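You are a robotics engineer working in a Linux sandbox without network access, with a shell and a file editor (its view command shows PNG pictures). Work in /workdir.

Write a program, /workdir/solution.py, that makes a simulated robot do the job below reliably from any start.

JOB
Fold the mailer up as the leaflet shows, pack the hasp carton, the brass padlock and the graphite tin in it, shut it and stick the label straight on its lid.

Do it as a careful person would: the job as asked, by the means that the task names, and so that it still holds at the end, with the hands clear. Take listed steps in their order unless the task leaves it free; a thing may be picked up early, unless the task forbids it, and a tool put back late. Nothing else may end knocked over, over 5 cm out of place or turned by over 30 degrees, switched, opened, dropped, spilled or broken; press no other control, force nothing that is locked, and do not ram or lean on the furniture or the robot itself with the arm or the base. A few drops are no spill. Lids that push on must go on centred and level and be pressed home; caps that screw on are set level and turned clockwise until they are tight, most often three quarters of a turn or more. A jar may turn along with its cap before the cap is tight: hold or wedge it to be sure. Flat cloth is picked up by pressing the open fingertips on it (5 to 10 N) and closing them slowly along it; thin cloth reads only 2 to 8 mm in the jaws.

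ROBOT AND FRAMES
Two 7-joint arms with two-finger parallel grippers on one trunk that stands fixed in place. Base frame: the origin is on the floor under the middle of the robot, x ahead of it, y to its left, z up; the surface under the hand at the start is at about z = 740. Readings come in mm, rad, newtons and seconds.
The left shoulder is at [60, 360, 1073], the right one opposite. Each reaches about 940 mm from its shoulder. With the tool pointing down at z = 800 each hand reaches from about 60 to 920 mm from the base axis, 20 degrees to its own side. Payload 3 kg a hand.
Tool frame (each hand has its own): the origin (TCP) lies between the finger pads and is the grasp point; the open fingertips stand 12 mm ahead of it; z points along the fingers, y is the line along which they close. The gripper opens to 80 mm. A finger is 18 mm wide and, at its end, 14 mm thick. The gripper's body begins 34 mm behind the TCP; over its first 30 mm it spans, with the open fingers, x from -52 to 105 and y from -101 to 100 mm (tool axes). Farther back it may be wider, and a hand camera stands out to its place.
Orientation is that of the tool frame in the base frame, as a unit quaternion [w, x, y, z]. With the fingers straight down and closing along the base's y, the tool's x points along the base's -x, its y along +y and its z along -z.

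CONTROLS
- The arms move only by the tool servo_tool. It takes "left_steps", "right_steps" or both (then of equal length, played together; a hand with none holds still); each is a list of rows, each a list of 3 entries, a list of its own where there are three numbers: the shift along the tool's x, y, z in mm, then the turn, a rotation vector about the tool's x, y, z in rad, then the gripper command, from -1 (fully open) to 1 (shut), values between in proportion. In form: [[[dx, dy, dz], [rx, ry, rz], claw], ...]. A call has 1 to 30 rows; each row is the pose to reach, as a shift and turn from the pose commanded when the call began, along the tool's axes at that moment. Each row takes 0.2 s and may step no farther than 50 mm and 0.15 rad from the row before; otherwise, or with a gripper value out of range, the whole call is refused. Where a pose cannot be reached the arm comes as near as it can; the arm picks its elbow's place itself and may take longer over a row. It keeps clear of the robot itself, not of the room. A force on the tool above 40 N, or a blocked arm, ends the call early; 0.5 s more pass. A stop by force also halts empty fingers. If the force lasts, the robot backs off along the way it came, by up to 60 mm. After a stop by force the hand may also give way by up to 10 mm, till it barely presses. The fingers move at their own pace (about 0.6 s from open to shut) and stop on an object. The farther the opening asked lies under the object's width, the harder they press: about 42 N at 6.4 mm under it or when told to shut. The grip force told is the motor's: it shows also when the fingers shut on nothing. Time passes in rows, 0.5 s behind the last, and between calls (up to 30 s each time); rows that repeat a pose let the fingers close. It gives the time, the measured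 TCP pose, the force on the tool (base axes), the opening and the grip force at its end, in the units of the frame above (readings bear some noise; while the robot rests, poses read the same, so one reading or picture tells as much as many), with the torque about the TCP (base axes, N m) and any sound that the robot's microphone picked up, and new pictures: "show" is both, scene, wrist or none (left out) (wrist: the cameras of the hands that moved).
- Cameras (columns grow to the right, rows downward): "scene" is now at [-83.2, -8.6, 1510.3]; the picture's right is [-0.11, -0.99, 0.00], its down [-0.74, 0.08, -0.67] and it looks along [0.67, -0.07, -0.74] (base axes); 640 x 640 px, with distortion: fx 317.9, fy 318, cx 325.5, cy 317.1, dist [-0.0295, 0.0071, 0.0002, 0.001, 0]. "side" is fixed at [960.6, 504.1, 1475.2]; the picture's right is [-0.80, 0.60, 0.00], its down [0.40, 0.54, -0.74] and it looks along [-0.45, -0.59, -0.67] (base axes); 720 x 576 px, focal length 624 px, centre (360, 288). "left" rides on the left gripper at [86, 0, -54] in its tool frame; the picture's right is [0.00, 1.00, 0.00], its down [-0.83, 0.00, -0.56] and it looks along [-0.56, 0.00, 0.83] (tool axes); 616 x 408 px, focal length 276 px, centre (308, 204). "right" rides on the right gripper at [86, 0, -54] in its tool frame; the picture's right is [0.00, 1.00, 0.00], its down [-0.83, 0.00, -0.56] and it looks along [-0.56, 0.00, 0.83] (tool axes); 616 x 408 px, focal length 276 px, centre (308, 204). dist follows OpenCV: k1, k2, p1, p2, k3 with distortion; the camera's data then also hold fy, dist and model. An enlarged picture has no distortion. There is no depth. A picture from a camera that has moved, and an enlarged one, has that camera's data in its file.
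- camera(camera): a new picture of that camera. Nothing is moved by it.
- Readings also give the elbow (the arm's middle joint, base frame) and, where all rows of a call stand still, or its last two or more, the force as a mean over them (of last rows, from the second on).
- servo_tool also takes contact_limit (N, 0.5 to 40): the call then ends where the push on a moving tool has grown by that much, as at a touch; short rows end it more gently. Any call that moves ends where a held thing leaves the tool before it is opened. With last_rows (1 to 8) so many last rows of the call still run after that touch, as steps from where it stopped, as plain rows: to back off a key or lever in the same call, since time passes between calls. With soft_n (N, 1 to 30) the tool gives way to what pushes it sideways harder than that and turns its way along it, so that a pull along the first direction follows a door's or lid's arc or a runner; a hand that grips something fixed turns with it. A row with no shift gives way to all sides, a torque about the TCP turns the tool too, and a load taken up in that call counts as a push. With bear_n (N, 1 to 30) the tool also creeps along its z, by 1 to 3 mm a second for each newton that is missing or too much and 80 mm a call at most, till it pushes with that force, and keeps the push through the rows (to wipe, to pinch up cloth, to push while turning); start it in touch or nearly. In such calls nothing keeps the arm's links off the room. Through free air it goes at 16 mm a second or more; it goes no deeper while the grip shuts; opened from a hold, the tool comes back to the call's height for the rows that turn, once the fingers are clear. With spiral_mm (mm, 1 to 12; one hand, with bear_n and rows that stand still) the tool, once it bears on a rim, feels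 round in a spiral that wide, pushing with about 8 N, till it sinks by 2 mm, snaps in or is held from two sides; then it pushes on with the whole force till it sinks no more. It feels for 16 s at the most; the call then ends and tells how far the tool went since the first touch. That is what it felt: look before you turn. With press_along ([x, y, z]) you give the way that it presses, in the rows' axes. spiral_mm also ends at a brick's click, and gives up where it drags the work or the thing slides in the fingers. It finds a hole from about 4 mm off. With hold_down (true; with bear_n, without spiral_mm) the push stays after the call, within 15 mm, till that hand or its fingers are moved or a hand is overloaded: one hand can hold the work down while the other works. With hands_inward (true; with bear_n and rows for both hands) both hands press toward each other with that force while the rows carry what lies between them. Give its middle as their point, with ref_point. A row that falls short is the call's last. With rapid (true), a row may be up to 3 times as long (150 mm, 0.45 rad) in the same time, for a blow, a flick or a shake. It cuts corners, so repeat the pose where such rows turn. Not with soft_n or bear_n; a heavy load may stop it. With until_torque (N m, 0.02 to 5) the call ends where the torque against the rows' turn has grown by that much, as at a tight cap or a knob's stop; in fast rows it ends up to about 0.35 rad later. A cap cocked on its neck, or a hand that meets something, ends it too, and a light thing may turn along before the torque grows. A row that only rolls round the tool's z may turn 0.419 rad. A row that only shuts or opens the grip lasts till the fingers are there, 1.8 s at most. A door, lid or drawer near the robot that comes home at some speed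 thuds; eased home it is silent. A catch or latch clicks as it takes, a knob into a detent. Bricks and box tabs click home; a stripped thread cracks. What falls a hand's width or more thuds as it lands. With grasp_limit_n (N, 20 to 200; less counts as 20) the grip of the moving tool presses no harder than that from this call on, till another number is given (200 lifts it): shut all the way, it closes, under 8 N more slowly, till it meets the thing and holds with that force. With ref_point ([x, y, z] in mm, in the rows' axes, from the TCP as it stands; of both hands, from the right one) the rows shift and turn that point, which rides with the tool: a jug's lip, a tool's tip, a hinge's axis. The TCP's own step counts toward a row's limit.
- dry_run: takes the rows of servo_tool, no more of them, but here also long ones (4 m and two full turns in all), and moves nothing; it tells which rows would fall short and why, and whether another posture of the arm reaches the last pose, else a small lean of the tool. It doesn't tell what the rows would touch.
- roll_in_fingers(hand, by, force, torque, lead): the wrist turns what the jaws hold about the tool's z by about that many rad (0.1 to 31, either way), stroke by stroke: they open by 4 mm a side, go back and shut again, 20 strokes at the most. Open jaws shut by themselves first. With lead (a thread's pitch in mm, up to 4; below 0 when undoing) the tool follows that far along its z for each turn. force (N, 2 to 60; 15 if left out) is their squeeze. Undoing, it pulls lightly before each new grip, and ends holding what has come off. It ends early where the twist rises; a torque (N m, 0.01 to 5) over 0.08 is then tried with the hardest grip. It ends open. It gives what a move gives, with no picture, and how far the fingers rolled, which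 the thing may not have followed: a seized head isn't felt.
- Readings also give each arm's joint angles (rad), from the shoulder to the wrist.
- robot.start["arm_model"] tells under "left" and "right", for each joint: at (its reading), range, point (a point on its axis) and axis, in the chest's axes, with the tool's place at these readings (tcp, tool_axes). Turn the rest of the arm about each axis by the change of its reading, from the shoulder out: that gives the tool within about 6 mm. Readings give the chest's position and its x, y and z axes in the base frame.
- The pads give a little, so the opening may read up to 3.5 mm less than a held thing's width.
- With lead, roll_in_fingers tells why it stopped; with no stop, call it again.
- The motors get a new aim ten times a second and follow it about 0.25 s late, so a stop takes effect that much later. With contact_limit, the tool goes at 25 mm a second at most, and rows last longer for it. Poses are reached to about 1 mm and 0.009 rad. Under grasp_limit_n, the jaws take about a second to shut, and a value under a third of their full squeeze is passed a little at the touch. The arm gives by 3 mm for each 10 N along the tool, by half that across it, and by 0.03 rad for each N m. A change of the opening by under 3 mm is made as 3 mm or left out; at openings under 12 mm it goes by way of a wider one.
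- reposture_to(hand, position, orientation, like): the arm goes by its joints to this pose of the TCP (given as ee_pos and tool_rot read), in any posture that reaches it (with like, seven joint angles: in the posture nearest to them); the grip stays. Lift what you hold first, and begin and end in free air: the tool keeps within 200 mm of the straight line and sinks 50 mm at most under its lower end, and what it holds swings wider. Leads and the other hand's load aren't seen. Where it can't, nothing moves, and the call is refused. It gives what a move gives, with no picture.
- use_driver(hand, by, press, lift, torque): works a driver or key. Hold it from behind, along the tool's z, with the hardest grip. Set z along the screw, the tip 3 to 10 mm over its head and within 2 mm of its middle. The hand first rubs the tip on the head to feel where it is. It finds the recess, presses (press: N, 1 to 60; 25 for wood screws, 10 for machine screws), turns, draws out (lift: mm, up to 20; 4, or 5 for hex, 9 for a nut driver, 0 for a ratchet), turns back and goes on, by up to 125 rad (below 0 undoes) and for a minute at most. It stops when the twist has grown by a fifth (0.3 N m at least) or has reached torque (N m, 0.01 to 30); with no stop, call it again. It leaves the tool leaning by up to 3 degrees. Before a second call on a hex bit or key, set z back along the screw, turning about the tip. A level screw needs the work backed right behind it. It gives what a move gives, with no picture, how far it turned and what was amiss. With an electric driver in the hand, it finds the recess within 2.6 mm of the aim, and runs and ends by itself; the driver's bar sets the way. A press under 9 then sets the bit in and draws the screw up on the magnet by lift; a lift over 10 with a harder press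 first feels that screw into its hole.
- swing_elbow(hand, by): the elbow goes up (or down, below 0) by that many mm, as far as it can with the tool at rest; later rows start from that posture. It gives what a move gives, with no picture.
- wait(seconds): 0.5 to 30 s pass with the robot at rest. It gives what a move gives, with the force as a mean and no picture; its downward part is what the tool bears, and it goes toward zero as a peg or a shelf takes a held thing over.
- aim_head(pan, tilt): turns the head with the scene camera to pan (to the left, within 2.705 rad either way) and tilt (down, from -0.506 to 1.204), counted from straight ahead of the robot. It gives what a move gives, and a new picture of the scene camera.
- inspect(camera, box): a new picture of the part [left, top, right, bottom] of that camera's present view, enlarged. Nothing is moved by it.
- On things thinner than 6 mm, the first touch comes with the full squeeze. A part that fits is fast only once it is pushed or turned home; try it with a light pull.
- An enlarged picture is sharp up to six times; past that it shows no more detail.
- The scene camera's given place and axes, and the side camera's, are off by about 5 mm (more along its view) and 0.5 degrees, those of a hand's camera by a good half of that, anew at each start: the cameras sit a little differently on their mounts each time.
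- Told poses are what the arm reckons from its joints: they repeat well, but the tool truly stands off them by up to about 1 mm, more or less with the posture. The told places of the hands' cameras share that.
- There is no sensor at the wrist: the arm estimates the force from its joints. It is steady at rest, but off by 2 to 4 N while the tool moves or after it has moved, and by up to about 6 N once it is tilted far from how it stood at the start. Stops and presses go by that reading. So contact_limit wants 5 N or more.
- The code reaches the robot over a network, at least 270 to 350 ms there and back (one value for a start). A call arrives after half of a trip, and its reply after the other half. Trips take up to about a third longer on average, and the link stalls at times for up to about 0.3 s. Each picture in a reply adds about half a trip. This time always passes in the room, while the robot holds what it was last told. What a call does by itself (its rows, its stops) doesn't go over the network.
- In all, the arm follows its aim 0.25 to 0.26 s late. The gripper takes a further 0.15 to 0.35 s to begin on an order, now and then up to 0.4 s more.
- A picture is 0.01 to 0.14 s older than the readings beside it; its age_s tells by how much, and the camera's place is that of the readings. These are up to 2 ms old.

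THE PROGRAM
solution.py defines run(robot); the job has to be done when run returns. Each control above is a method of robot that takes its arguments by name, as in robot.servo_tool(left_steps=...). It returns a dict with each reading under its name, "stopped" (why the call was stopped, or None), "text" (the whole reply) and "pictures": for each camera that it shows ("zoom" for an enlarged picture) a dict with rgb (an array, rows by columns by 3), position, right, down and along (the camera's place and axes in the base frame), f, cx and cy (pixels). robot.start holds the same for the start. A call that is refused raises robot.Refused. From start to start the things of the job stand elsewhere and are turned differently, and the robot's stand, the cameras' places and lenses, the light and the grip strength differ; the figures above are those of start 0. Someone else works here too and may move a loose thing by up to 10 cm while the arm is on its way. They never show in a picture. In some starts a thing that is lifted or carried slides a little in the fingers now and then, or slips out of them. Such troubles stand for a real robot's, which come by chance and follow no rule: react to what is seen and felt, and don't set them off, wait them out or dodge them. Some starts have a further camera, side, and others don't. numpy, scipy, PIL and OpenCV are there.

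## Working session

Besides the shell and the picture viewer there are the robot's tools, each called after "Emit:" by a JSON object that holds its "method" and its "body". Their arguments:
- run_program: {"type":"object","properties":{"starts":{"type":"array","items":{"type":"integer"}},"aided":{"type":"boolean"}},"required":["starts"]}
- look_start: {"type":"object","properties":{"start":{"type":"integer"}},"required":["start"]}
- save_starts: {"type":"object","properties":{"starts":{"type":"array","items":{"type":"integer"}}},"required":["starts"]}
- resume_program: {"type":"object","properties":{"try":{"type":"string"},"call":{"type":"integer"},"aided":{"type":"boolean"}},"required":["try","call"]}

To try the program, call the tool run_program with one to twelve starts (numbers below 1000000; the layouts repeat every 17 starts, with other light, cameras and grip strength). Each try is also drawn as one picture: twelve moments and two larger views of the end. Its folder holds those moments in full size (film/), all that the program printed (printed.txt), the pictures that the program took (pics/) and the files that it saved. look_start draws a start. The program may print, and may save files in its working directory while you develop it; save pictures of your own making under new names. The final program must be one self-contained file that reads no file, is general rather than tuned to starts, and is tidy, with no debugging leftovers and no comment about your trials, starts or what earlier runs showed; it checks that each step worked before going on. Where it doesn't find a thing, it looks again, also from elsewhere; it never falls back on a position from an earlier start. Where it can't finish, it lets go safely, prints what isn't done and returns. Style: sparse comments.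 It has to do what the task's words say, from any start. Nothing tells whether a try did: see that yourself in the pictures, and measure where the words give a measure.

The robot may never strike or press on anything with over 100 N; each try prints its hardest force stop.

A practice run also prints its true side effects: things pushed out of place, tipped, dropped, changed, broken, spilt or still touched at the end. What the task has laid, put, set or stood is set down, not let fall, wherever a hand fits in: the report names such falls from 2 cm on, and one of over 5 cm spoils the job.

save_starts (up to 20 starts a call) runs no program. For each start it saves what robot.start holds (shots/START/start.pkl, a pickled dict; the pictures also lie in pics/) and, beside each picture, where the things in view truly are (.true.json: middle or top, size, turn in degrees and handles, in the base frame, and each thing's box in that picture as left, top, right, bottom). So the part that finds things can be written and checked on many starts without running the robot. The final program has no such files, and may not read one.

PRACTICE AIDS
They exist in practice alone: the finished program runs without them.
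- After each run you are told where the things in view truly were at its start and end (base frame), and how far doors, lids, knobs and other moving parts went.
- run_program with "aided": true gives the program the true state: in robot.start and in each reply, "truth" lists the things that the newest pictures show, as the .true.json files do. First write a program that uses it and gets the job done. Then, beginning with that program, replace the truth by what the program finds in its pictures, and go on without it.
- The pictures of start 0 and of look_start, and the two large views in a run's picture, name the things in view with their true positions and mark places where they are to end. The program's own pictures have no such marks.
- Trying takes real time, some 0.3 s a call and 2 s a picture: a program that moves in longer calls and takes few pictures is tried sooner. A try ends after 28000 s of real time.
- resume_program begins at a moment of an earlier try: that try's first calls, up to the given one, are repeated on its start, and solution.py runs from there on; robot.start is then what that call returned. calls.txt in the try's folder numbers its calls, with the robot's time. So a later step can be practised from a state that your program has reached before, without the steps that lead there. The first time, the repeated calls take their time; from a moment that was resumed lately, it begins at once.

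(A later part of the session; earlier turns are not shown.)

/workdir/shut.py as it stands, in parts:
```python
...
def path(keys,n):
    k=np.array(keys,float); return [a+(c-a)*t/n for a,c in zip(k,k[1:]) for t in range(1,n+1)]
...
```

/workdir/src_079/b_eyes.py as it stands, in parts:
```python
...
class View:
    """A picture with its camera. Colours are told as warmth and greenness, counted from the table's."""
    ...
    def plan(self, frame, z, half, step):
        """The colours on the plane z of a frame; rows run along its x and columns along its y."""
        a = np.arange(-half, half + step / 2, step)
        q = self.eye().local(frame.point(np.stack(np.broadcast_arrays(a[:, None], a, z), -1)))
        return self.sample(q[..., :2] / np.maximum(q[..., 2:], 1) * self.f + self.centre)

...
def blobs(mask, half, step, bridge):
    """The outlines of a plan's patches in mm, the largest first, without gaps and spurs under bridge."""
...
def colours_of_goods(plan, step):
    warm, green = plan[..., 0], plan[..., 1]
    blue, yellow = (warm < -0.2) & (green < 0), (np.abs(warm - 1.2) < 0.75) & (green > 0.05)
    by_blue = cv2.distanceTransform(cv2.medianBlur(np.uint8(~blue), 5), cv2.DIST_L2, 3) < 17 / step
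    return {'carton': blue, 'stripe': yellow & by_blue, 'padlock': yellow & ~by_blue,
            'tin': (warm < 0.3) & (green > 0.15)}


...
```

```bash
cd /workdir; sed -n 300,420p src/c_job.py; cat src/d_run.py
```

```text
        move({LEFT: under(F)[1:]})
        move({LEFT: [under_front(F, u, z) for u, z in ((-105, -13), (-105, -5), (-104, 5), (-101, 16), (-96, 26))]
              + [against_front(F, a) for a in (*range(45, 136, 10), 143)]}, step=8)
        self.arms.wait(6)
        move({LEFT: [against_front(F, a) for a in (125, 110, 95, 80, 65, 55)]
              + [under_front(F, -100, 80), under_front(F, -80, 140, 60)]})
        self.park(LEFT)
        move({RIGHT: [on_bottom(F, 15), on_bottom(F, 150)]})
        self.park(RIGHT)
        self.look()
        if self.shape['front'] < 60:
            raise Trouble('the front wall does not stand')
        self.place = self.room.place(self.box, np.arange(self.edge + SETBACK, 560, 10), -70, 160)

    def fold_back(self):
        """The left hand takes the lid by its wing and drives the back wall over with it."""
        self.hold(RIGHT, -60, -10, 80)
        F, back = self.box, max(0, self.shape['back'])
        first = [np.interp(back, BACK_FOLD[:, 1], column) for column in BACK_FOLD.T]
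        first[2] = back + self.shape['lid']
        keys = [first] + [k for k in BACK_FOLD if k[1] > back + 5]

        def both(keys):
            return {LEFT: [on_wing(F.rolled(k[0]), k[1], k[2], 0, du=k[3]) for k in keys],
                    RIGHT: [self.holding(k[0], k[4]) for k in keys]}

        self.ready(LEFT, [on_wing(F.rolled(first[0]), *first[1:3], 80, 90)] + both(keys[::3])[LEFT])
        G = self.tip(first[0])
        self.arms.move({LEFT: [on_wing(G, *first[1:3], 80, out) for out in (90, 0)]})
        self.arms.set_gap(LEFT, 0)
        self.check_pinch(LEFT, 'lid wing')
        self.holder = self.holder._replace(roll=0)
        self.expect(['back', 'lid'], (74, -19), (40, -12), (5, 0))
        self.arms.move(both(between(keys, 3)), step=49)
        self.arms.wait(6)
        self.arms.move(both(between([keys[-1], (0, 78, 60, 0, 80)], 10)), step=49)
        self.arms.set_gap(LEFT, 60)
        self.clear_hands()
        self.look()
        if self.shape['back'] < 62:
            raise Trouble('the back wall does not stand')

    def fold_ears(self, s):
        self.hold(-s)
        sweep, retreat = range(0, 151, 15), (135, 120, 105, 90)
        back, front = ('back ear', s), ('front ear', s)

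        def behind(G):
            return [at_back_ear(G, s, 0, 26, up, radius) for up, radius in ((70, 130), (10, 75), (0, 42))]

        G = self.box.rolled(26 * s)
        self.ready(s, behind(G)[:1] + [ear(G, s, a) for ear in (at_back_ear, at_front_ear) for a in (0, 75, 150)])
        G = self.tip(26 * s)
        if self.shape[back] < 76:
            self.expect([back], 85, 45, 0)
            self.arms.move({s: behind(G) + [at_back_ear(G, s, a) for a in sweep]})
            self.arms.wait(4)
            self.arms.move({s: [at_back_ear(G, s, a) for a in retreat]
                            + [at_back_ear(G, s, 80, 16), at_back_ear(G, s, 80, 20, 35)]})
        self.arms.move({s: [at_front_ear(G, s, 0, 22, 50)]})
        G = self.look_in_hand(G)
        self.expect([front], 85, 45, 0)
        self.arms.move({s: [at_front_ear(G, s, 0, 22)] + [at_front_ear(G, s, a) for a in sweep]})
        self.arms.wait(4)
        self.arms.move({s: [at_front_ear(G, s, a) for a in retreat]
                        + [at_front_ear(G, s, 80, 16), at_front_ear(G, s, 80, 20, 70)]})
        self.park(s)
        self.look_in_hand(G)
        if min(self.shape[back], self.shape[front]) < 70:
            raise Trouble(f'the {NAME[s]} ears are not folded in')

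    def crease_side(self, s):
        """Bends a side wall up, so that a finger can get under it afterwards."""
        self.hold(-s)
        F, keys = self.box, between(SIDE_FOLD, 3)

        def under(G):
            return [under_side(G, s, *k) for k in ((40, 190, 40), (15, 170, 55), (-12, 150, 60), (-9, 116, 60))]

        self.ready(s, under(F.rolled(26 * s))[::3] + [under_side(F, s, *SIDE_RISE[-1])])
        self.arms.move({s: under(self.tip(26 * s))})
        self.holder = self.holder._replace(roll=0)
        self.expect([('outer', s)], 46, 22, 0)
        self.arms.move({s: [under_side(F.rolled(k[0] * s), s, *k[1:]) for k in keys],
                        -s: [self.holding(k[0] * s) for k in keys]}, step=49)
        self.arms.wait(2)
        self.arms.move({s: [under_side(F, s, *k) for k in SIDE_RISE[::-1]]})
        self.withdraw(s)
        self.look()
        if self.shape['outer', s] < 36:
            raise Trouble(f'the {NAME[s]} wall is not creased')

    def clamp_ears(self):
        """The left hand presses the left ears down, which draws the front and back walls upright."""
        self.let_go()
        F = self.approach({LEFT: lambda F: [over_ears(F, 110, 80, 0, 40), over_ears(F, 53, 50)]})
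        self.arms.move({LEFT: [over_ears(F, 80, 80, 0, 20), over_ears(F, 68, 80)]})
        keys = ((59, 80, 3), (57.5, 72, 2), (56, 63, 1), (54.5, 54, 0), (53, 50, 0))
        self.arms.move({LEFT: [over_ears(F, *k) for k in keys for _ in range(3)]}, step=4)
        self.expect(['front', 'back'], (88, 88), (80, 73))

    def lock_side(self, s):
        """Rolls a side wall over the ears and squeezes its tabs into their slots."""
        if s == RIGHT:
            self.clamp_ears()
        else:
            self.hold(RIGHT)
        move = self.arms.move

        def rise(F):
            if self.shape['top', s] > 25:
                return [astride_side(F, s, *k) for k in ((175, 100, 80, 35), (150, 62, 80, 35), (135, 45, 80, 35))]
            return ([under_side(F, s, 50, 190, 12)] + [under_side(F, s, *k) for k in SIDE_RISE]
                    + [under_side(F, s, 105, 97, 35, 35)])

        F = self.approach({s: lambda F: rise(F)[::3] + [astride_side(F, s, 98, 26, 18, -12)]})
        walls = (88, 88) if s == LEFT else (80, 73)
        self.expect(['front', 'back', ('front ear', s), ('back ear', s), ('outer', s), ('top', s), ('inner', s)],
                    (90,) * 7, (*walls, 85, 85, 52, 50, 55), (*walls, 85, 85, 46, 6, 2))
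        move({s: rise(F)}, step=15)
        roof = between([(105, 49.5, 50, 35), (96, 47, 50, 35), (95.5, 42, 50, 20), (95.5, 34, 42, 8)], 4)


def attempt(job, step):
    """Tries a step up to five times; after a failure the hands let go and the mailer is looked for again."""
    for left in range(4, -1, -1):
        try:
            step()
            return True
        except (Trouble, ValueError, cv2.error) as trouble:
            print(trouble)
        try:
            job.clear_hands()
            if left and job.room:
                job.look()
        except (Trouble, ValueError, cv2.error) as trouble:
            print(trouble)
    return False


def run(robot):
    job = Job(robot)
    steps = steps_of(job)
    for i, (_, step) in enumerate(steps):
        if not attempt(job, step):
            print('Not done:', '; '.join(title for title, _ in steps[i:]))
            return
    print('The mailer is folded, packed, shut and labelled.')
```

```bash
cd /workdir; cat dev.py
```

```text
"""dev driver: runs final.py with logging; the truth is only compared (or, with RESCUE, put in where vision is off)"""
import sys,pickle,time,inspect,os,traceback,glob; sys.path.insert(0,'/workdir')
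import numpy as np, final as fi
from final import *
np.set_printoptions(precision=1,suppress=True,linewidth=250)
class D: n=0; T={}; fresh={}; job=None; RESCUE=False; rec=[]; stage=''; stop=None; extra=None
TN={'front':'front wall','back':'back wall','lid':'lid','flap':'tuck flap'}
for s in SIDES:
    for a,b in(('front ear','front ear'),('back ear','back ear'),('wing','lid wing'),('outer','outer wall'),('top','wall top'),('inner','inner wall')): TN[a,s]=f'{NAME[s]} {b}'
SH={k:''.join(w[0] for w in v.split()).upper() for k,v in TN.items()}
def site(n=2): return '<'.join(f'{f.function}:{f.lineno}' for f in [f for f in inspect.stack(0) if f.filename.endswith('final.py') and f.function not in('<lambda>','<listcomp>','<dictcomp>','move','call','set_gap','attempt')][:n])
_call=Arms.call
def call(self,name,**kw):
    D.n+=1
    try: r=_call(self,name,**kw)
    except Trouble: D.n-=1; raise
    for t in r.get('truth') or []: D.T[t['name']]=t; D.fresh[t['name']]=D.n
    if name in('servo_tool','reposture_to','wait'):
        ex=[v[:110] for k,v in r.items() if 'out of reach' in k]+[l[:60] for l in r['text'].split('\n') if l.startswith('heard')]+([r['stopped'][:90]] if r['stopped'] else [])
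        F=[np.linalg.norm(r[h+'_ft_force']) for h in('left','right')]
        print(f"  {'!' if ex or max(F)>12 else '.'}[{D.n}] t{r['t']:.0f} {name[:4]} {site()} F {F[0]:.0f} {F[1]:.0f} w {r['left_gripper_width']} {r['right_gripper_width']}",*ex,('| '+tstate()) if D.T and not site().startswith(('ready','swing')) else '')
    return r
Arms.call=call
def tframe():
    m=D.T['mailer']; return Frame.flat(m['centre'],m['yaw']+90)
def tshape(age=3): return {k:D.T['mailer '+v]['now'] for k,v in TN.items() if D.fresh.get('mailer '+v,-99)>D.n-age}
def tstate():
    m=D.T.get('mailer',{}); return f"{m.get('centre')} {m.get('yaw',0)+90:.0f} {m.get('tilt')} "+' '.join(f'{SH[k]}={a:.0f}' for k,a in tshape(1).items() if abs(a)>2)
_vi=View.__init__
def vi(self,camera,picture,eyes): _vi(self,camera,picture,eyes); self.n=D.n; self.pic=picture
View.__init__=vi
_fit=fi.fit_mailer
def fit(views,frame,shape,play,loose,*a):
    t=time.process_time(); f=_fit(views,frame,shape,play,loose,*a); t=time.process_time()-t; o=''
    D.rec.append(dict(views=[(v.camera,v.n,v.mount.copy()) for v in views],table=dict(D.job.eyes.table),frame=(frame.origin,frame.axes),shape=dict(shape),play=play,loose=loose,a=a,site=site(3),truth=D.T.get('mailer'),tshape=tshape(),stage=D.stage))
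    pickle.dump(D.rec,open('fits.pkl','wb'))
    if 'mailer' in D.T:
        m=D.T['mailer']; G=tframe(); e=(f.frame.point([0,0,1.5])-m['centre'])@G.axes; ts=tshape(); tilt=np.degrees(np.arccos(min(1,f.frame.axes[2,2])))
        o=f"err {e} {f.frame.yaw-G.yaw:.1f}"+(f" tilt {tilt:.0f}/{m['tilt']}" if tilt>.1 or m['tilt'] else '')+' '+' '.join(f'{SH[k]}={f.shape[k]:.0f}/{a:.0f}' for k,a in ts.items() if abs(f.shape[k]-a)>5)
        bad=np.abs(e).max()>3.5 or abs(f.frame.yaw-G.yaw)>2
        if bad and len(views)>1: o+=' BAD'
        if D.RESCUE and len(views)>1 and not a and m['tilt']<3 and play==ON_TABLE and (bad or not sound(f)):
            print(f"  fit[{D.n}] {site(3)} len {f.length:.0f} share {f.share:.2f}",o,'RESCUED'); return Fit(G,{**f.shape,**ts},f.mounts,999,.99)
    print(f"  fit[{D.n}] {site(3)} len {f.length:.0f} share {f.share:.2f} moved {f.frame.distance(frame):.0f} {t:.1f}s",o)
    if a: print('  mounts',{k:np.round(v,2).tolist() for k,v in f.mounts.items()})
    return f
fi.fit_mailer=fit
_fg=fi.find_good
def fg(view,name,*a):
    r=_fg(view,name,*a); t=D.T.get(GOODS[name].title); o=''
    if t and r: G=Frame.flat(t['centre'],t['yaw']+90*(name=='padlock')).moved(-14*X*(name=='padlock')); o=f'err {G.local(r.origin)[:2]} {(r.yaw-G.yaw+180)%360-180:.0f}'
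    print(f'  good[{D.n}]',name,view.camera,r and r.origin[:2],o,'true',t and (t['centre'],t['tilt'])); return r
fi.find_good=fg
_fl=fi.find_label
def fl(view,*a):
    r=_fl(view,*a); t=D.T.get('label'); o=''
    if t and r: G=Frame.flat(t['centre'],t['yaw']+90); o=f'err {G.local(r.origin)[:2]} {r.yaw-G.yaw:.1f}'
    print(f'  label[{D.n}]',view.camera,r and r.origin[:2],o); return r
fi.find_label=fl
_fll=fi.find_laid_label
def fll(view,near):
    r=_fll(view,near); t=D.T.get('label'); o=''
    if t: G=Frame.flat(t['centre'],t['yaw']+90); o=f"true {near.local(G.origin)[:2]} z {t['centre'][2]-740} {(G.yaw-near.yaw+90)%180-90:.1f}"
    print(f'  laid[{D.n}]',r and (near.local(r.origin)[:2],round(r.yaw-near.yaw,1)),o); return r
fi.find_laid_label=fll
_fe=fi.far_end
def fe(view,name,frame):
    r=_fe(view,name,frame); t=D.T.get(GOODS[name].title); o=''
    if t: G=Frame.flat(t['centre'],t['yaw']+90*(name=='padlock')).moved(-14*X*(name=='padlock')); o=f"true {frame.local(G.origin)[:2]} z {t['centre'][2]-740} tilt {t['tilt']}"
    print(f'  held[{D.n}]',name,r and r-GOODS[name].length/2,o); return r
fi.far_end=fe
CALLS=[]
def recorded(n):
    f=getattr(fi,n)
    def g(view,*a):
        r=f(view,*a)
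        if view.camera!='x':
            CALLS.append(dict(f=n,camera=view.camera,pic={**view.pic,'rgb':cv2.imencode('.png',view.pic['rgb'])[1]},mount=view.mount,table=D.job.eyes.table[view.camera],a=a,r=r))
            pickle.dump(CALLS,open('finds.pkl','wb'))
        return r
    setattr(fi,n,g)
for n in('find_grip','find_label','find_laid_label','far_end','find_edge'): recorded(n)
def save(job,i):
    S=dict(job={k:v for k,v in vars(job).items() if k not in('arms','eyes')},eyes={k:v for k,v in vars(job.eyes).items() if k not in('arms','latest')},aim=job.arms.aim,n=D.n,i=i,
        latest={c:{**p,'rgb':np.zeros(p['rgb'].shape[:2]+(0,))} for c,p in job.eyes.latest.items()})
    pickle.dump(S,open(f'state{i}.pkl','wb'))
def runner(rescue=False,resume=None,stop=99,fn=None,n=None):
    def run(robot):
        real=sys.stdout; sys.stdout=open('log.txt','w',buffering=1); D.RESCUE=rescue; i0=0; t0=time.time()
        if resume:
            S=pickle.load(open(glob.glob(f'/workdir/runs/{resume[0]}/state{resume[1]}.pkl')[0],'rb')); B=pickle.load(open('/workdir/shots/0/start.pkl','rb'))
            for k in('arm_model','chest position'): robot.start.setdefault(k,B[k])
            robot.start['pictures']=B['pictures']
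        job=D.job=Job(robot)
        if resume: vars(job).update(S['job']); vars(job.eyes).update(S['eyes'],latest=S['latest']); job.arms.aim=S['aim']; D.n=S['n']; i0=S['i']
        if n is not None: D.n=n; job.arms.aim={s:job.arms.pose(s) for s in SIDES}
        for t in robot.start.get('truth') or []: D.T[t['name']]=t; D.fresh[t['name']]=D.n
        try:
            if fn: fn(job)
            for i,(title,step) in list(enumerate(fi.steps_of(job)))[i0:stop]:
                D.stage=title; save(job,i); print(f'== {i} {title} call {D.n} t{job.arms.readings["t"]:.0f} real {time.time()-t0:.0f}')
                if not fi.attempt(job,step): print('== FAILED',title); break
            else: print(f'== DONE t{job.arms.readings["t"]:.0f} real {time.time()-t0:.0f}'); save(job,stop)
        except Exception: print('== CRASH'); traceback.print_exc(file=sys.stdout)
        if 'label' in D.T and 'mailer' in D.T:
            G=tframe(); print('== end',tstate(),*[f"{k[:5]} {G.local(D.T[k]['centre'])} {(D.T[k]['yaw']+90-G.yaw+90)%180-90:.0f}" for k in('label','hasp carton','brass padlock','graphite tin') if k in D.T])
        sys.stdout=real
    return run

def snap(job,name,cam,pts,half=None):
    """saves an enlarged picture about a point"""
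    import cv2
    if half: pts=np.asarray(pts)+half*np.array([(x,y,z) for x in(-1,1) for y in(-1,1) for z in(-1,1)])
    _v=fi.View.__init__
    def v(self,c,p,e): cv2.imwrite(name+'.png',p['rgb'][...,::-1])
    fi.View.__init__=v
    try: job.eyes.see(cam,pts)
    finally: fi.View.__init__=_v
```

```bash
cd /workdir; sed -n 1,60p src/b_eyes.py; cat > tmp/fe.py <<'E'
import sys,pickle; sys.path.insert(0,'/workdir')
import numpy as np, cv2, final as fi
from final import *
class E: pass
def view(c):
    e=E(); e.table={c['camera']:c['table']}; e.mounts={c['camera']:c['mount']}
    p={**c['pic'],'rgb':cv2.imdecode(c['pic']['rgb'],1)}
    return View(c['camera'],p,e),p
if __name__=='__main__':
  out=[]
  for s in (40,36,42):
    C=pickle.load(open(f'runs/079_start{s}/finds.pkl','rb'))
    row=[]
    for c in [c for c in C if c['f']=='far_end'][:3]:
        v,p=view(c); row.append(cv2.resize(p['rgb'][...,::-1],(462,306)))
    out.append(np.hstack(row))
  cv2.imwrite('tmp/a.png',np.vstack(out))
E
python3 tmp/fe.py
```

```text
# ---------------------------------------------------------------- pictures

class View:
    """A picture with its camera. Colours are told as warmth and greenness, counted from the table's."""

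    def __init__(self, camera, picture, eyes):
        self.camera, self.mount = camera, eyes.mounts[camera]
        self.place = np.array(picture['position'])
        self.axes = unit(np.array([picture[k] for k in ('right', 'down', 'along')])).T
        self.f, self.centre = picture['f'], np.array([picture['cx'], picture['cy']]) - 0.5
        r, g, b = cv2.split(np.log(cv2.GaussianBlur(picture['rgb'].astype(np.float32), (0, 0), 1.2) + 6))
        self.colours = np.dstack([r - b, g - (r + b) / 2, (r + g + b) / 3])
        if camera not in eyes.table:
            eyes.table[camera] = self.table_colour()
        self.colours -= eyes.table[camera]

    def table_colour(self):
        """The table is the greenest large thing at its height."""
        ground = self.plan(Frame.flat((650, -80), 0), 0, 350, 4)
        ground = ground[ground[..., 0] < 2]
        if len(ground) < 2000:
            raise Trouble('the table is not in view')
        green = np.median(ground[ground[:, 1] > np.quantile(ground[:, 1], 0.75)], 0)
        return np.median(ground[is_table(ground - green)], 0) * [1, 1, 0]

    def eye(self, mount=None):
        mount = self.mount if mount is None else mount
        return Frame(self.place + self.axes @ mount[:3], self.axes @ turn(mount[3:]))

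    def sample(self, pixels):
        return cv2.remap(self.colours, pixels.astype(np.float32), None, cv2.INTER_LINEAR, borderValue=(9, 9, 0))

    def plan(self, frame, z, half, step):
        """The colours on the plane z of a frame; rows run along its x and columns along its y."""
        a = np.arange(-half, half + step / 2, step)
        q = self.eye().local(frame.point(np.stack(np.broadcast_arrays(a[:, None], a, z), -1)))
        return self.sample(q[..., :2] / np.maximum(q[..., 2:], 1) * self.f + self.centre)

    def outline(self):
        """Where card meets table: rays, their normals towards the table, and the angle from ray to ray."""
        warm = self.colours[..., 0]
        lines = cv2.findContours(np.uint8(warm > 0.25), cv2.RETR_LIST, cv2.CHAIN_APPROX_NONE)[0]
        x, y = np.concatenate([line[::3, 0] for line in lines if len(line) > 40] + [np.zeros((1, 2), int)]).T
        smooth = cv2.GaussianBlur(warm, (0, 0), 1.5)
        out = -unit(np.c_[cv2.Sobel(smooth, -1, 1, 0)[y, x], cv2.Sobel(smooth, -1, 0, 1)[y, x]] + 1e-9)
        across = self.sample(np.c_[x, y][:, None] + out[:, None] * np.arange(-5, 5)[:, None])
        good = is_card(across[:, 0]) & is_table(across[:, -1])
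        profile = across[good, :, 0]
        part = np.clip((profile - profile[:, -1:]) / (profile[:, :1] - profile[:, -1:]), 0, 1)
        pixels = np.c_[x, y][good] + out[good] * (part.sum(1)[:, None] - 5.5)
        rays = unit(np.c_[pixels - self.centre, np.full(len(pixels), self.f)])
        normals = unit(np.cross(np.cross(rays, np.c_[out[good], np.zeros(len(rays))]), rays))
        return rays, normals, 3 / self.f


def is_table(c):
    return (np.abs(c[..., 0]) < 0.22) & (np.abs(c[..., 1] - 0.02) < 0.08)
```

View /workdir/tmp/a.png

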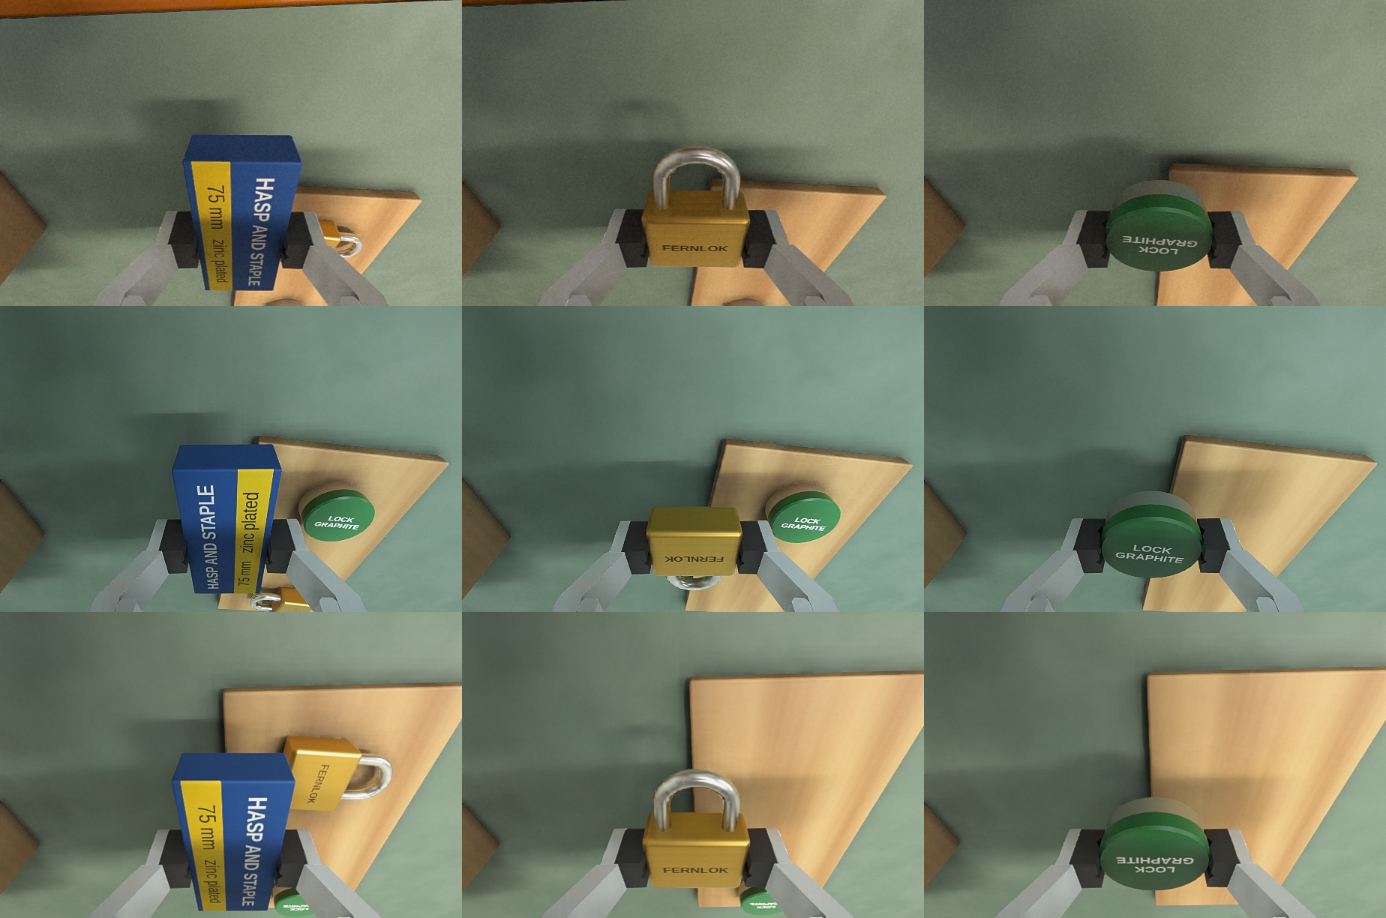

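```bash
cd /workdir; cat > tmp/fe2.py <<'E'
import sys,re; sys.path.insert(0,'/workdir/tmp')
from fe import *
import glob
for d in sorted(glob.glob('runs/079_start*')):
    C=pickle.load(open(d+'/finds.pkl','rb'))
    tr=[l for l in open(d+'/log.txt') if 'held[' in l and 'carton' in l]
    for c,t in zip([c for c in C if c['f']=='far_end' and c['a'][0]=='carton'],tr):
        v,p=view(c); frame=c['a'][1]; e=[]
        for z,pick in ((0,np.min),(16,np.max)):
            lines=blobs(colours_of_goods(v.plan(frame,z,90,1),1)['carton']&(np.abs(np.arange(-90,91))<20),90,1,5)
            e.append(pick(lines[0][:,0]))
        print(d[-2:],e,'len',e[1]-e[0],'mid',np.mean(e),t.strip())
E
python3 tmp/fe2.py; for s in 36 39 63 64; do echo "#### $s"; grep -n -B3 -A4 '^stopped in row' runs/079_start$s/log.txt | cut -c1-250; done
```

```text
35 [np.float32(-46.0), np.float32(36.0)] len 82.0 mid -5.0 held[300] carton -6.5 true [-3.3 -0.3] z 55.0 tilt 0
36 [np.float32(-45.0), np.float32(37.0)] len 82.0 mid -4.0 held[339] carton -5.5 true [-2.5 -1.6] z 53.0 tilt 0
39 [np.float32(-44.0), np.float32(39.0)] len 83.0 mid -2.5 held[324] carton -3.5 true [-1.7  0.3] z 54.0 tilt 0
40 [np.float32(-45.0), np.float32(34.0)] len 79.0 mid -5.5 held[298] carton -8.5 true [-1.3  1.8] z 53.0 tilt 0
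41 [np.float32(-45.0), np.float32(35.0)] len 80.0 mid -5.0 held[298] carton -7.5 true [-3.3 -0.5] z 54.0 tilt 0
42 [np.float32(-45.0), np.float32(35.0)] len 80.0 mid -5.0 held[299] carton -7.5 true [-1.5  0.7] z 54.0 tilt 0
44 [np.float32(-48.0), np.float32(31.0)] len 79.0 mid -8.5 held[303] carton -11.5 true [-3.9 -1.4] z 51.0 tilt 1
48 [np.float32(-44.0), np.float32(37.0)] len 81.0 mid -3.5 held[302] carton -5.5 true [-1.4  1.6] z 54.0 tilt 0
50 [np.float32(-45.0), np.float32(37.0)] len 82.0 mid -4.0 held[309] carton -5.5 true [-2.6  1.6] z 54.0 tilt 0
58 [np.float32(-45.0), np.float32(37.0)] len 82.0 mid -4.0 held[305] carton -5.5 true [-3.   0.3] z 55.0 tilt 0
63 [np.float32(-45.0), np.float32(40.0)] len 85.0 mid -2.5 held[318] carton -2.5 true [-4.8 -0.7] z 54.0 tilt 0
64 [np.float32(-46.0), np.float32(35.0)] len 81.0 mid -5.5 held[317] carton -7.5 true [-2.8  0.7] z 54.0 tilt 0
#### 36
108-  fit[130] fit:835<look_in_hand:862<fold_ears:1154 len 1644 share 0.95 moved 4 0.3s err [-0.2 -0.1  0.4] -0.1 tilt 19/19 LFE=6/88
109-== 4 fold the right ears call 130 t240 real 535
110-  ![131] t245 serv let_go:1028<hold:992 F 1 0 w 79.6 2.9 stopped in row 8 (right hand): the force on the tool passed its limit at 40 N (the reading | [492.0, -79.0, 742.0] 0 0 FW=88 BW=70 L=-12 LFE=87
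111:stopped in row 8 (right hand): the force on the tool passed its limit at 40 N (the readings are from after the stop); the commanded pose is now the measured one
112-  .[132] t247 serv withdraw:955<clear_hands:964 F 1 1 w 79.6 44.5 | [492.0, -79.0, 741.0] 0 0 FW=81 BW=70 L=-11 LFE=87
113-  .[133] t249 serv withdraw:958<clear_hands:964 F 2 2 w 79.6 44.5 | [492.0, -79.0, 741.0] 0 0 FW=81 BW=70 L=-11 LFE=87
114-  .[134] t251 serv ready:939<park:948 F 1 1 w 79.6 44.5 
115-  fit[137] fit:835<seen:841<look:851 len 3226 share 0.95 moved 1 0.3s err [-0.3 -0.   0.5] -0.4 
#### 39
23-  fit[31] fit:835<seen:841<look:851 len 2569 share 0.95 moved 0 0.3s err [0.8 0.5 0.5] 0.4 
24-  .[32] t48 serv push_to_edge:1057<fold_front:1070 F 0 2 w 0.0 0.0 | [451.0, -33.0, 741.0] 3 0 
25-  ![33] t50 serv push_to_edge:1059<fold_front:1070 F 2 3 w 10.0 0.0 stopped in row 5 (left hand): the force on the tool passed its limit at 40 N (the readings | [451.0, -33.0, 741.0] 3 0 
26:stopped in row 5 (left hand): the force on the tool passed its limit at 40 N (the readings are from after the stop); the commanded pose is now the measured one
27-  .[34] t52 serv withdraw:955<clear_hands:964 F 2 3 w 45.1 0.0 | [445.0, -35.0, 742.0] 6 0 
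28-  .[35] t53 serv withdraw:958<clear_hands:964 F 2 3 w 45.1 0.0 | [445.0, -35.0, 742.0] 6 0 
29-  .[36] t56 serv ready:939<park:948 F 1 5 w 45.1 0.0 
30-  .[37] t57 serv withdraw:958<clear_hands:964 F 1 3 w 45.1 0.0 | [445.0, -35.0, 742.0] 6 0 
#### 63
274-  .[322] t624 serv carry:1267<set_in:1288 F 1 2 w 35.4 50.0 | [473.0, -117.0, 741.0] 0 0 FW=90 BW=90 L=-29 LWT=89 RFE=90 RBE=90 ROW=90 RWT=89 RIW=90
275-  .[323] t628 serv set_in:1289<pack:1325 F 1 3 w 35.4 50.0 | [473.0, -117.0, 741.0] 0 0 FW=90 BW=90 L=-29 LIW=91 RFE=90 RBE=90 ROW=90 RWT=89 RIW=90
276-  ![324] t629 serv set_in:1292<pack:1325 F 1 3 w 42.5 50.0 stopped in row 1 (left hand): the force on the tool passed its limit at 40 N (the readings | [473.0, -118.0, 741.0] -1 0 FW=90 BW=90 L=-28 LIW=91 RFE=90 RBE=90 ROW=90 RWT=90 RIW=90
277:stopped in row 1 (left hand): the force on the tool passed its limit at 40 N (the readings are from after the stop); the commanded pose is now the measured one
278-  .[325] t631 serv withdraw:958<clear_hands:964 F 1 2 w 42.5 50.0 | [473.0, -118.0, 741.0] -1 0 FW=90 BW=90 L=-28 TF=52 RFE=90 RBE=90 ROW=90 RWT=90 RIW=90
279-  .[326] t633 serv ready:939<park:948 F 1 3 w 42.5 50.0 
280-  .[327] t636 repo swing:252<ready:945 F 2 2 w 42.5 50.0 
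281-  fit[330] fit:835<seen:841<look:851 len 2320 share 0.99 moved 3 0.3s err [ 1.1 -1.1  0.5] 0.1 RWT=96/90
#### 64
24-  fit[32] fit:835<seen:841<look:851 len 2641 share 0.97 moved 0 0.3s err [ 0.3 -0.6  0.5] 0.3 
25-  .[33] t47 serv push_to_edge:1057<fold_front:1070 F 2 2 w 0.0 0.0 | [498.0, -19.0, 741.0] 12 0 
26-  ![34] t49 serv push_to_edge:1059<fold_front:1070 F 1 1 w 5.7 0.0 stopped in row 5 (left hand): the force on the tool passed its limit at 40 N (the readings | [498.0, -19.0, 741.0] 12 0 
27:stopped in row 5 (left hand): the force on the tool passed its limit at 40 N (the readings are from after the stop); the commanded pose is now the measured one
28-  .[35] t51 serv withdraw:955<clear_hands:964 F 1 2 w 45.1 0.0 | [492.0, -23.0, 742.0] 15 0 
29-  .[36] t52 serv withdraw:958<clear_hands:964 F 2 2 w 45.1 0.0 | [492.0, -23.0, 742.0] 15 0 
30-  .[37] t54 serv ready:939<park:948 F 2 2 w 45.1 0.0 
31-  .[38] t56 repo swing:252<ready:945 F 1 2 w 45.1 0.0 
```

```bash
cd /workdir; ls runs/079_start39; grep -n -E '^ *(3[1-4])\b' runs/079_start39/calls.txt | cut -c1-400; grep -n -A22 'def behind_side' src/a_base.py; sed -n '/^class Arms/,/^def panels/p' src/a_base.py
```

```text
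calls.txt
film
film.png
finds.pkl
fits.pkl
log.txt
pics
printed.txt
solution.py
state0.pkl
state1.pkl
state10.pkl
state11.pkl
state12.pkl
state13.pkl
state14.pkl
state15.pkl
state16.pkl
state2.pkl
state3.pkl
state4.pkl
state5.pkl
state6.pkl
state7.pkl
state8.pkl
state9.pkl
state99.pkl
31:31 45.8 s inspect
32:32 47.9 s servo_tool
33:33 49.7 s servo_tool
34:34 51.5 s servo_tool
305:def behind_side(F, s, u, z):
306-    """Shut fingers at the edge of a flat side wall. The right hand leans away from the label feeder."""
307-    return F.pose([u, 163 * s, z], tool(90 * s, 35 * (s == RIGHT), 90), 0, (-8.7 * (s == RIGHT), 0, 12))
308-
309-
310-def on_bottom(F, z):
311-    return F.pose([25, -10, z], tool(180, 40, 0), 80, (-7, 0, 11))
312-
313-
314-def under_front(F, u, z, v=32):
315-    return F.pose([u, v, z], tool(0, 33, 180), 80, (8.7, 46.6, 12))
316-
317-
318-def against_front(F, angle):
319-    return under_front(F, -56.5 - 48 * cosd(angle) - 1.5 * sind(angle), 1.5 + 48 * sind(angle) - 1.5 * cosd(angle))
320-
321-
322-def on_front(F, s, v, gap, wall=90, up=0, lean=0):
323-    M = turn((wall - 90) * Y)
324-    return F.pose([-56.5, v, 1.5 + up] + 47 * M @ Z, M @ tool(90 * s, lean, 90 * s), gap, (0, 0, 0))
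325-
326-
327-def on_wing(F, back, lid, gap, out=0, du=0):
class Arms:
    """Moves both hands through poses given in the base frame."""

    def __init__(self, robot):
        self.robot, self.readings, self.clicks = robot, robot.start, 0
        chest = np.array(robot.start['chest position'])
        self.chains = {s: Chain(robot.start['arm_model'][NAME[s]], chest) for s in SIDES}
        self.aim = {s: self.pose(s) for s in SIDES}

    def call(self, name, **arguments):
        try:
            reply = getattr(self.robot, name)(**arguments)
        except self.robot.Refused as reason:
            raise Trouble(f'{name} was refused: {reason}')
        if 'left_ee_pos' in reply:
            self.readings = reply
        self.clicks += sum(line.count('click') for line in reply['text'].split('\n') if line.startswith('heard'))
        return reply

    def wait(self, seconds):
        self.call('wait', seconds=seconds)

    def width(self, s):
        return self.readings[NAME[s] + '_gripper_width']

    def force(self, s):
        return np.array(self.readings[NAME[s] + '_ft_force'])

    def pose(self, s):
        w, x, y, z = self.readings[NAME[s] + '_tool_rot']
        R = Rotation.from_quat([x, y, z, w]).as_matrix()
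        return Pose(np.array(self.readings[NAME[s] + '_ee_pos']), R, min(80, self.width(s)))

    def rows(self, s, way, step, swivel):
        rows, last = [], self.aim[s]
        for pose in way:
            by = np.degrees(rotvec(last.R.T @ pose.R))
            n = int(max(1, np.ceil(norm(pose.p - last.p) / step - 1e-6), np.ceil(norm(by) / swivel)))
            rows += [Pose(last.p + (pose.p - last.p) * k, last.R @ turn(by * k), pose.gap)
                     for k in np.arange(1, n + 1) / n]
            last = pose
        return rows

    def move(self, ways, step=35, swivel=8, carrying=False, **options):
        """Plays the hands' ways together. False where a touch or the loss of a load ended them early."""
        plan = {s: self.rows(s, way, step, swivel) for s, way in ways.items()}
        count = max(map(len, plan.values()))
        plan = {s: rows + rows[-1:] * (count - len(rows)) for s, rows in plan.items()}
        done = 0
        while done < count:
            steps = {}
            for s, rows in plan.items():
                p, R, _ = self.aim[s]
                steps[NAME[s] + '_steps'] = [[((row.p - p) @ R).tolist(), rotvec(R.T @ row.R).tolist(),
                                              float(1 - row.gap / 40)] for row in rows[done:done + 30]]
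            reply = self.call('servo_tool', **steps, **options)
            stopped = reply['stopped']
            short = {s: why for s in plan for key, why in reply.items() if key.startswith(NAME[s] + ' hand out of')}
            last = re.search(r'row (\d+)', ' '.join([stopped or '', *short.values()]))
            done = min(count, done + (int(last[1]) if last else 30))
            for s, rows in plan.items():
                self.aim[s] = self.pose(s).opened(rows[done - 1].gap) if stopped or s in short else rows[done - 1]
            if stopped and ('as much as was asked' in stopped or carrying and 'held thing' in stopped):
                return False
            if stopped and 'held thing' not in stopped:
                raise Trouble(stopped)
            for s in short:
                if norm(self.aim[s].p - plan[s][done - 1].p) > 12:
                    raise OutOfReach(f'the {NAME[s]} hand fell short of a pose')
            if stopped or short and done < count:
                rest = {s: rows[done:] or rows[-1:] for s, rows in plan.items()}
                return self.move(rest, min(49, step + 13), swivel, carrying, **options)
        return True

    def set_gap(self, s, gap, **options):
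        self.move({s: [self.aim[s].opened(gap)] * 3}, **options)

    def swing(self, s, way):
        """Goes by the joints to a way's first pose, in a posture that suits the rest of it."""
        x, y, z, w = Rotation.from_matrix(way[0].R).as_quat()
        reply = self.call('reposture_to', hand=NAME[s], position=way[0].p.tolist(), orientation=[w, x, y, z],
                          like=self.chains[s].posture(way)[1].tolist())
        self.aim[s] = self.pose(s).opened(self.aim[s].gap)
        if reply['stopped']:
            raise Trouble(reply['stopped'])


# ---------------------------------------------------------------- the mailer's shape

def mirrored(half):
    return half + [(a, -b) for a, b in half[::-1]]


EAR = [(0, 3.3), (48, 3.8), (52, 8), (52, 41.3), (27.5, 55), (0, 56.3)]
WING = [(0, 2.3), (7.5, 3.6), (16, 7.2), (24.5, 14), (32.7, 24), (41, 35), (49, 48), (49, 85), (0, 101.5)]
FLAP = mirrored([(0, 77.5), (32, 77.5), (42, 73.5), (49, 64.5), (51, 54)])
FOLDS = ['front', 'back', 'lid', 'flap'] + [(name, s) for s in SIDES for name in (
    'front ear', 'back ear', 'wing', 'outer', 'top', 'inner')]


def panels(shape):
```

```bash
cd /workdir; for d in runs/073_start* runs/074_start* runs/079_start*; do [ -f $d/log.txt ] && grep -H 'passed its limit' $d/log.txt | grep '^runs[^ ]*:  !' | cut -c1-170; done
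```

```text
runs/073_start24/log.txt:  ![55] t95 serv fold_front:997 F 1 4 w 79.9 79.5 stopped in row 4 (right hand): the force on the tool passed its limit at 40 N (the reading | [4
runs/073_start24/log.txt:  ![151] t298 serv let_go:951<hold:911 F 2 2 w 79.9 22.4 stopped in row 5 (right hand): the force on the tool passed its limit at 40 N (the readi
runs/073_start29/log.txt:  ![54] t91 serv fold_front:997 F 4 10 w 79.8 79.8 stopped in row 7 (right hand): the force on the tool passed its limit at 40 N (the reading | [
runs/073_start30/log.txt:  ![351] t639 serv pack:1216 F 1 1 w 63.6 50.0 stopped in row 7 (left hand): the force on the tool passed its limit at 40 N (the readings | [491.
runs/073_start32/log.txt:  ![55] t91 serv fold_front:997 F 2 5 w 79.6 79.6 stopped in row 5 (right hand): the force on the tool passed its limit at 40 N (the reading | [4
runs/074_start46/log.txt:  ![35] t52 serv push_to_edge:995<fold_front:1006 F 1 1 w 5.0 0.0 stopped in row 5 (left hand): the force on the tool passed its limit at 40 N (t
runs/074_start47/log.txt:  ![249] t472 serv lock_side:1142 F 2 2 w 19.7 2.7 stopped in row 14 (left hand): the force on the tool passed its limit at 40 N (the reading | [
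runs/079_start36/log.txt:  ![131] t245 serv let_go:1028<hold:992 F 1 0 w 79.6 2.9 stopped in row 8 (right hand): the force on the tool passed its limit at 40 N (the readi
runs/079_start39/log.txt:  ![33] t50 serv push_to_edge:1059<fold_front:1070 F 2 3 w 10.0 0.0 stopped in row 5 (left hand): the force on the tool passed its limit at 40 N 
runs/079_start63/log.txt:  ![324] t629 serv set_in:1292<pack:1325 F 1 3 w 42.5 50.0 stopped in row 1 (left hand): the force on the tool passed its limit at 40 N (the read
runs/079_start64/log.txt:  ![34] t49 serv push_to_edge:1059<fold_front:1070 F 1 1 w 5.7 0.0 stopped in row 5 (left hand): the force on the tool passed its limit at 40 N (
```

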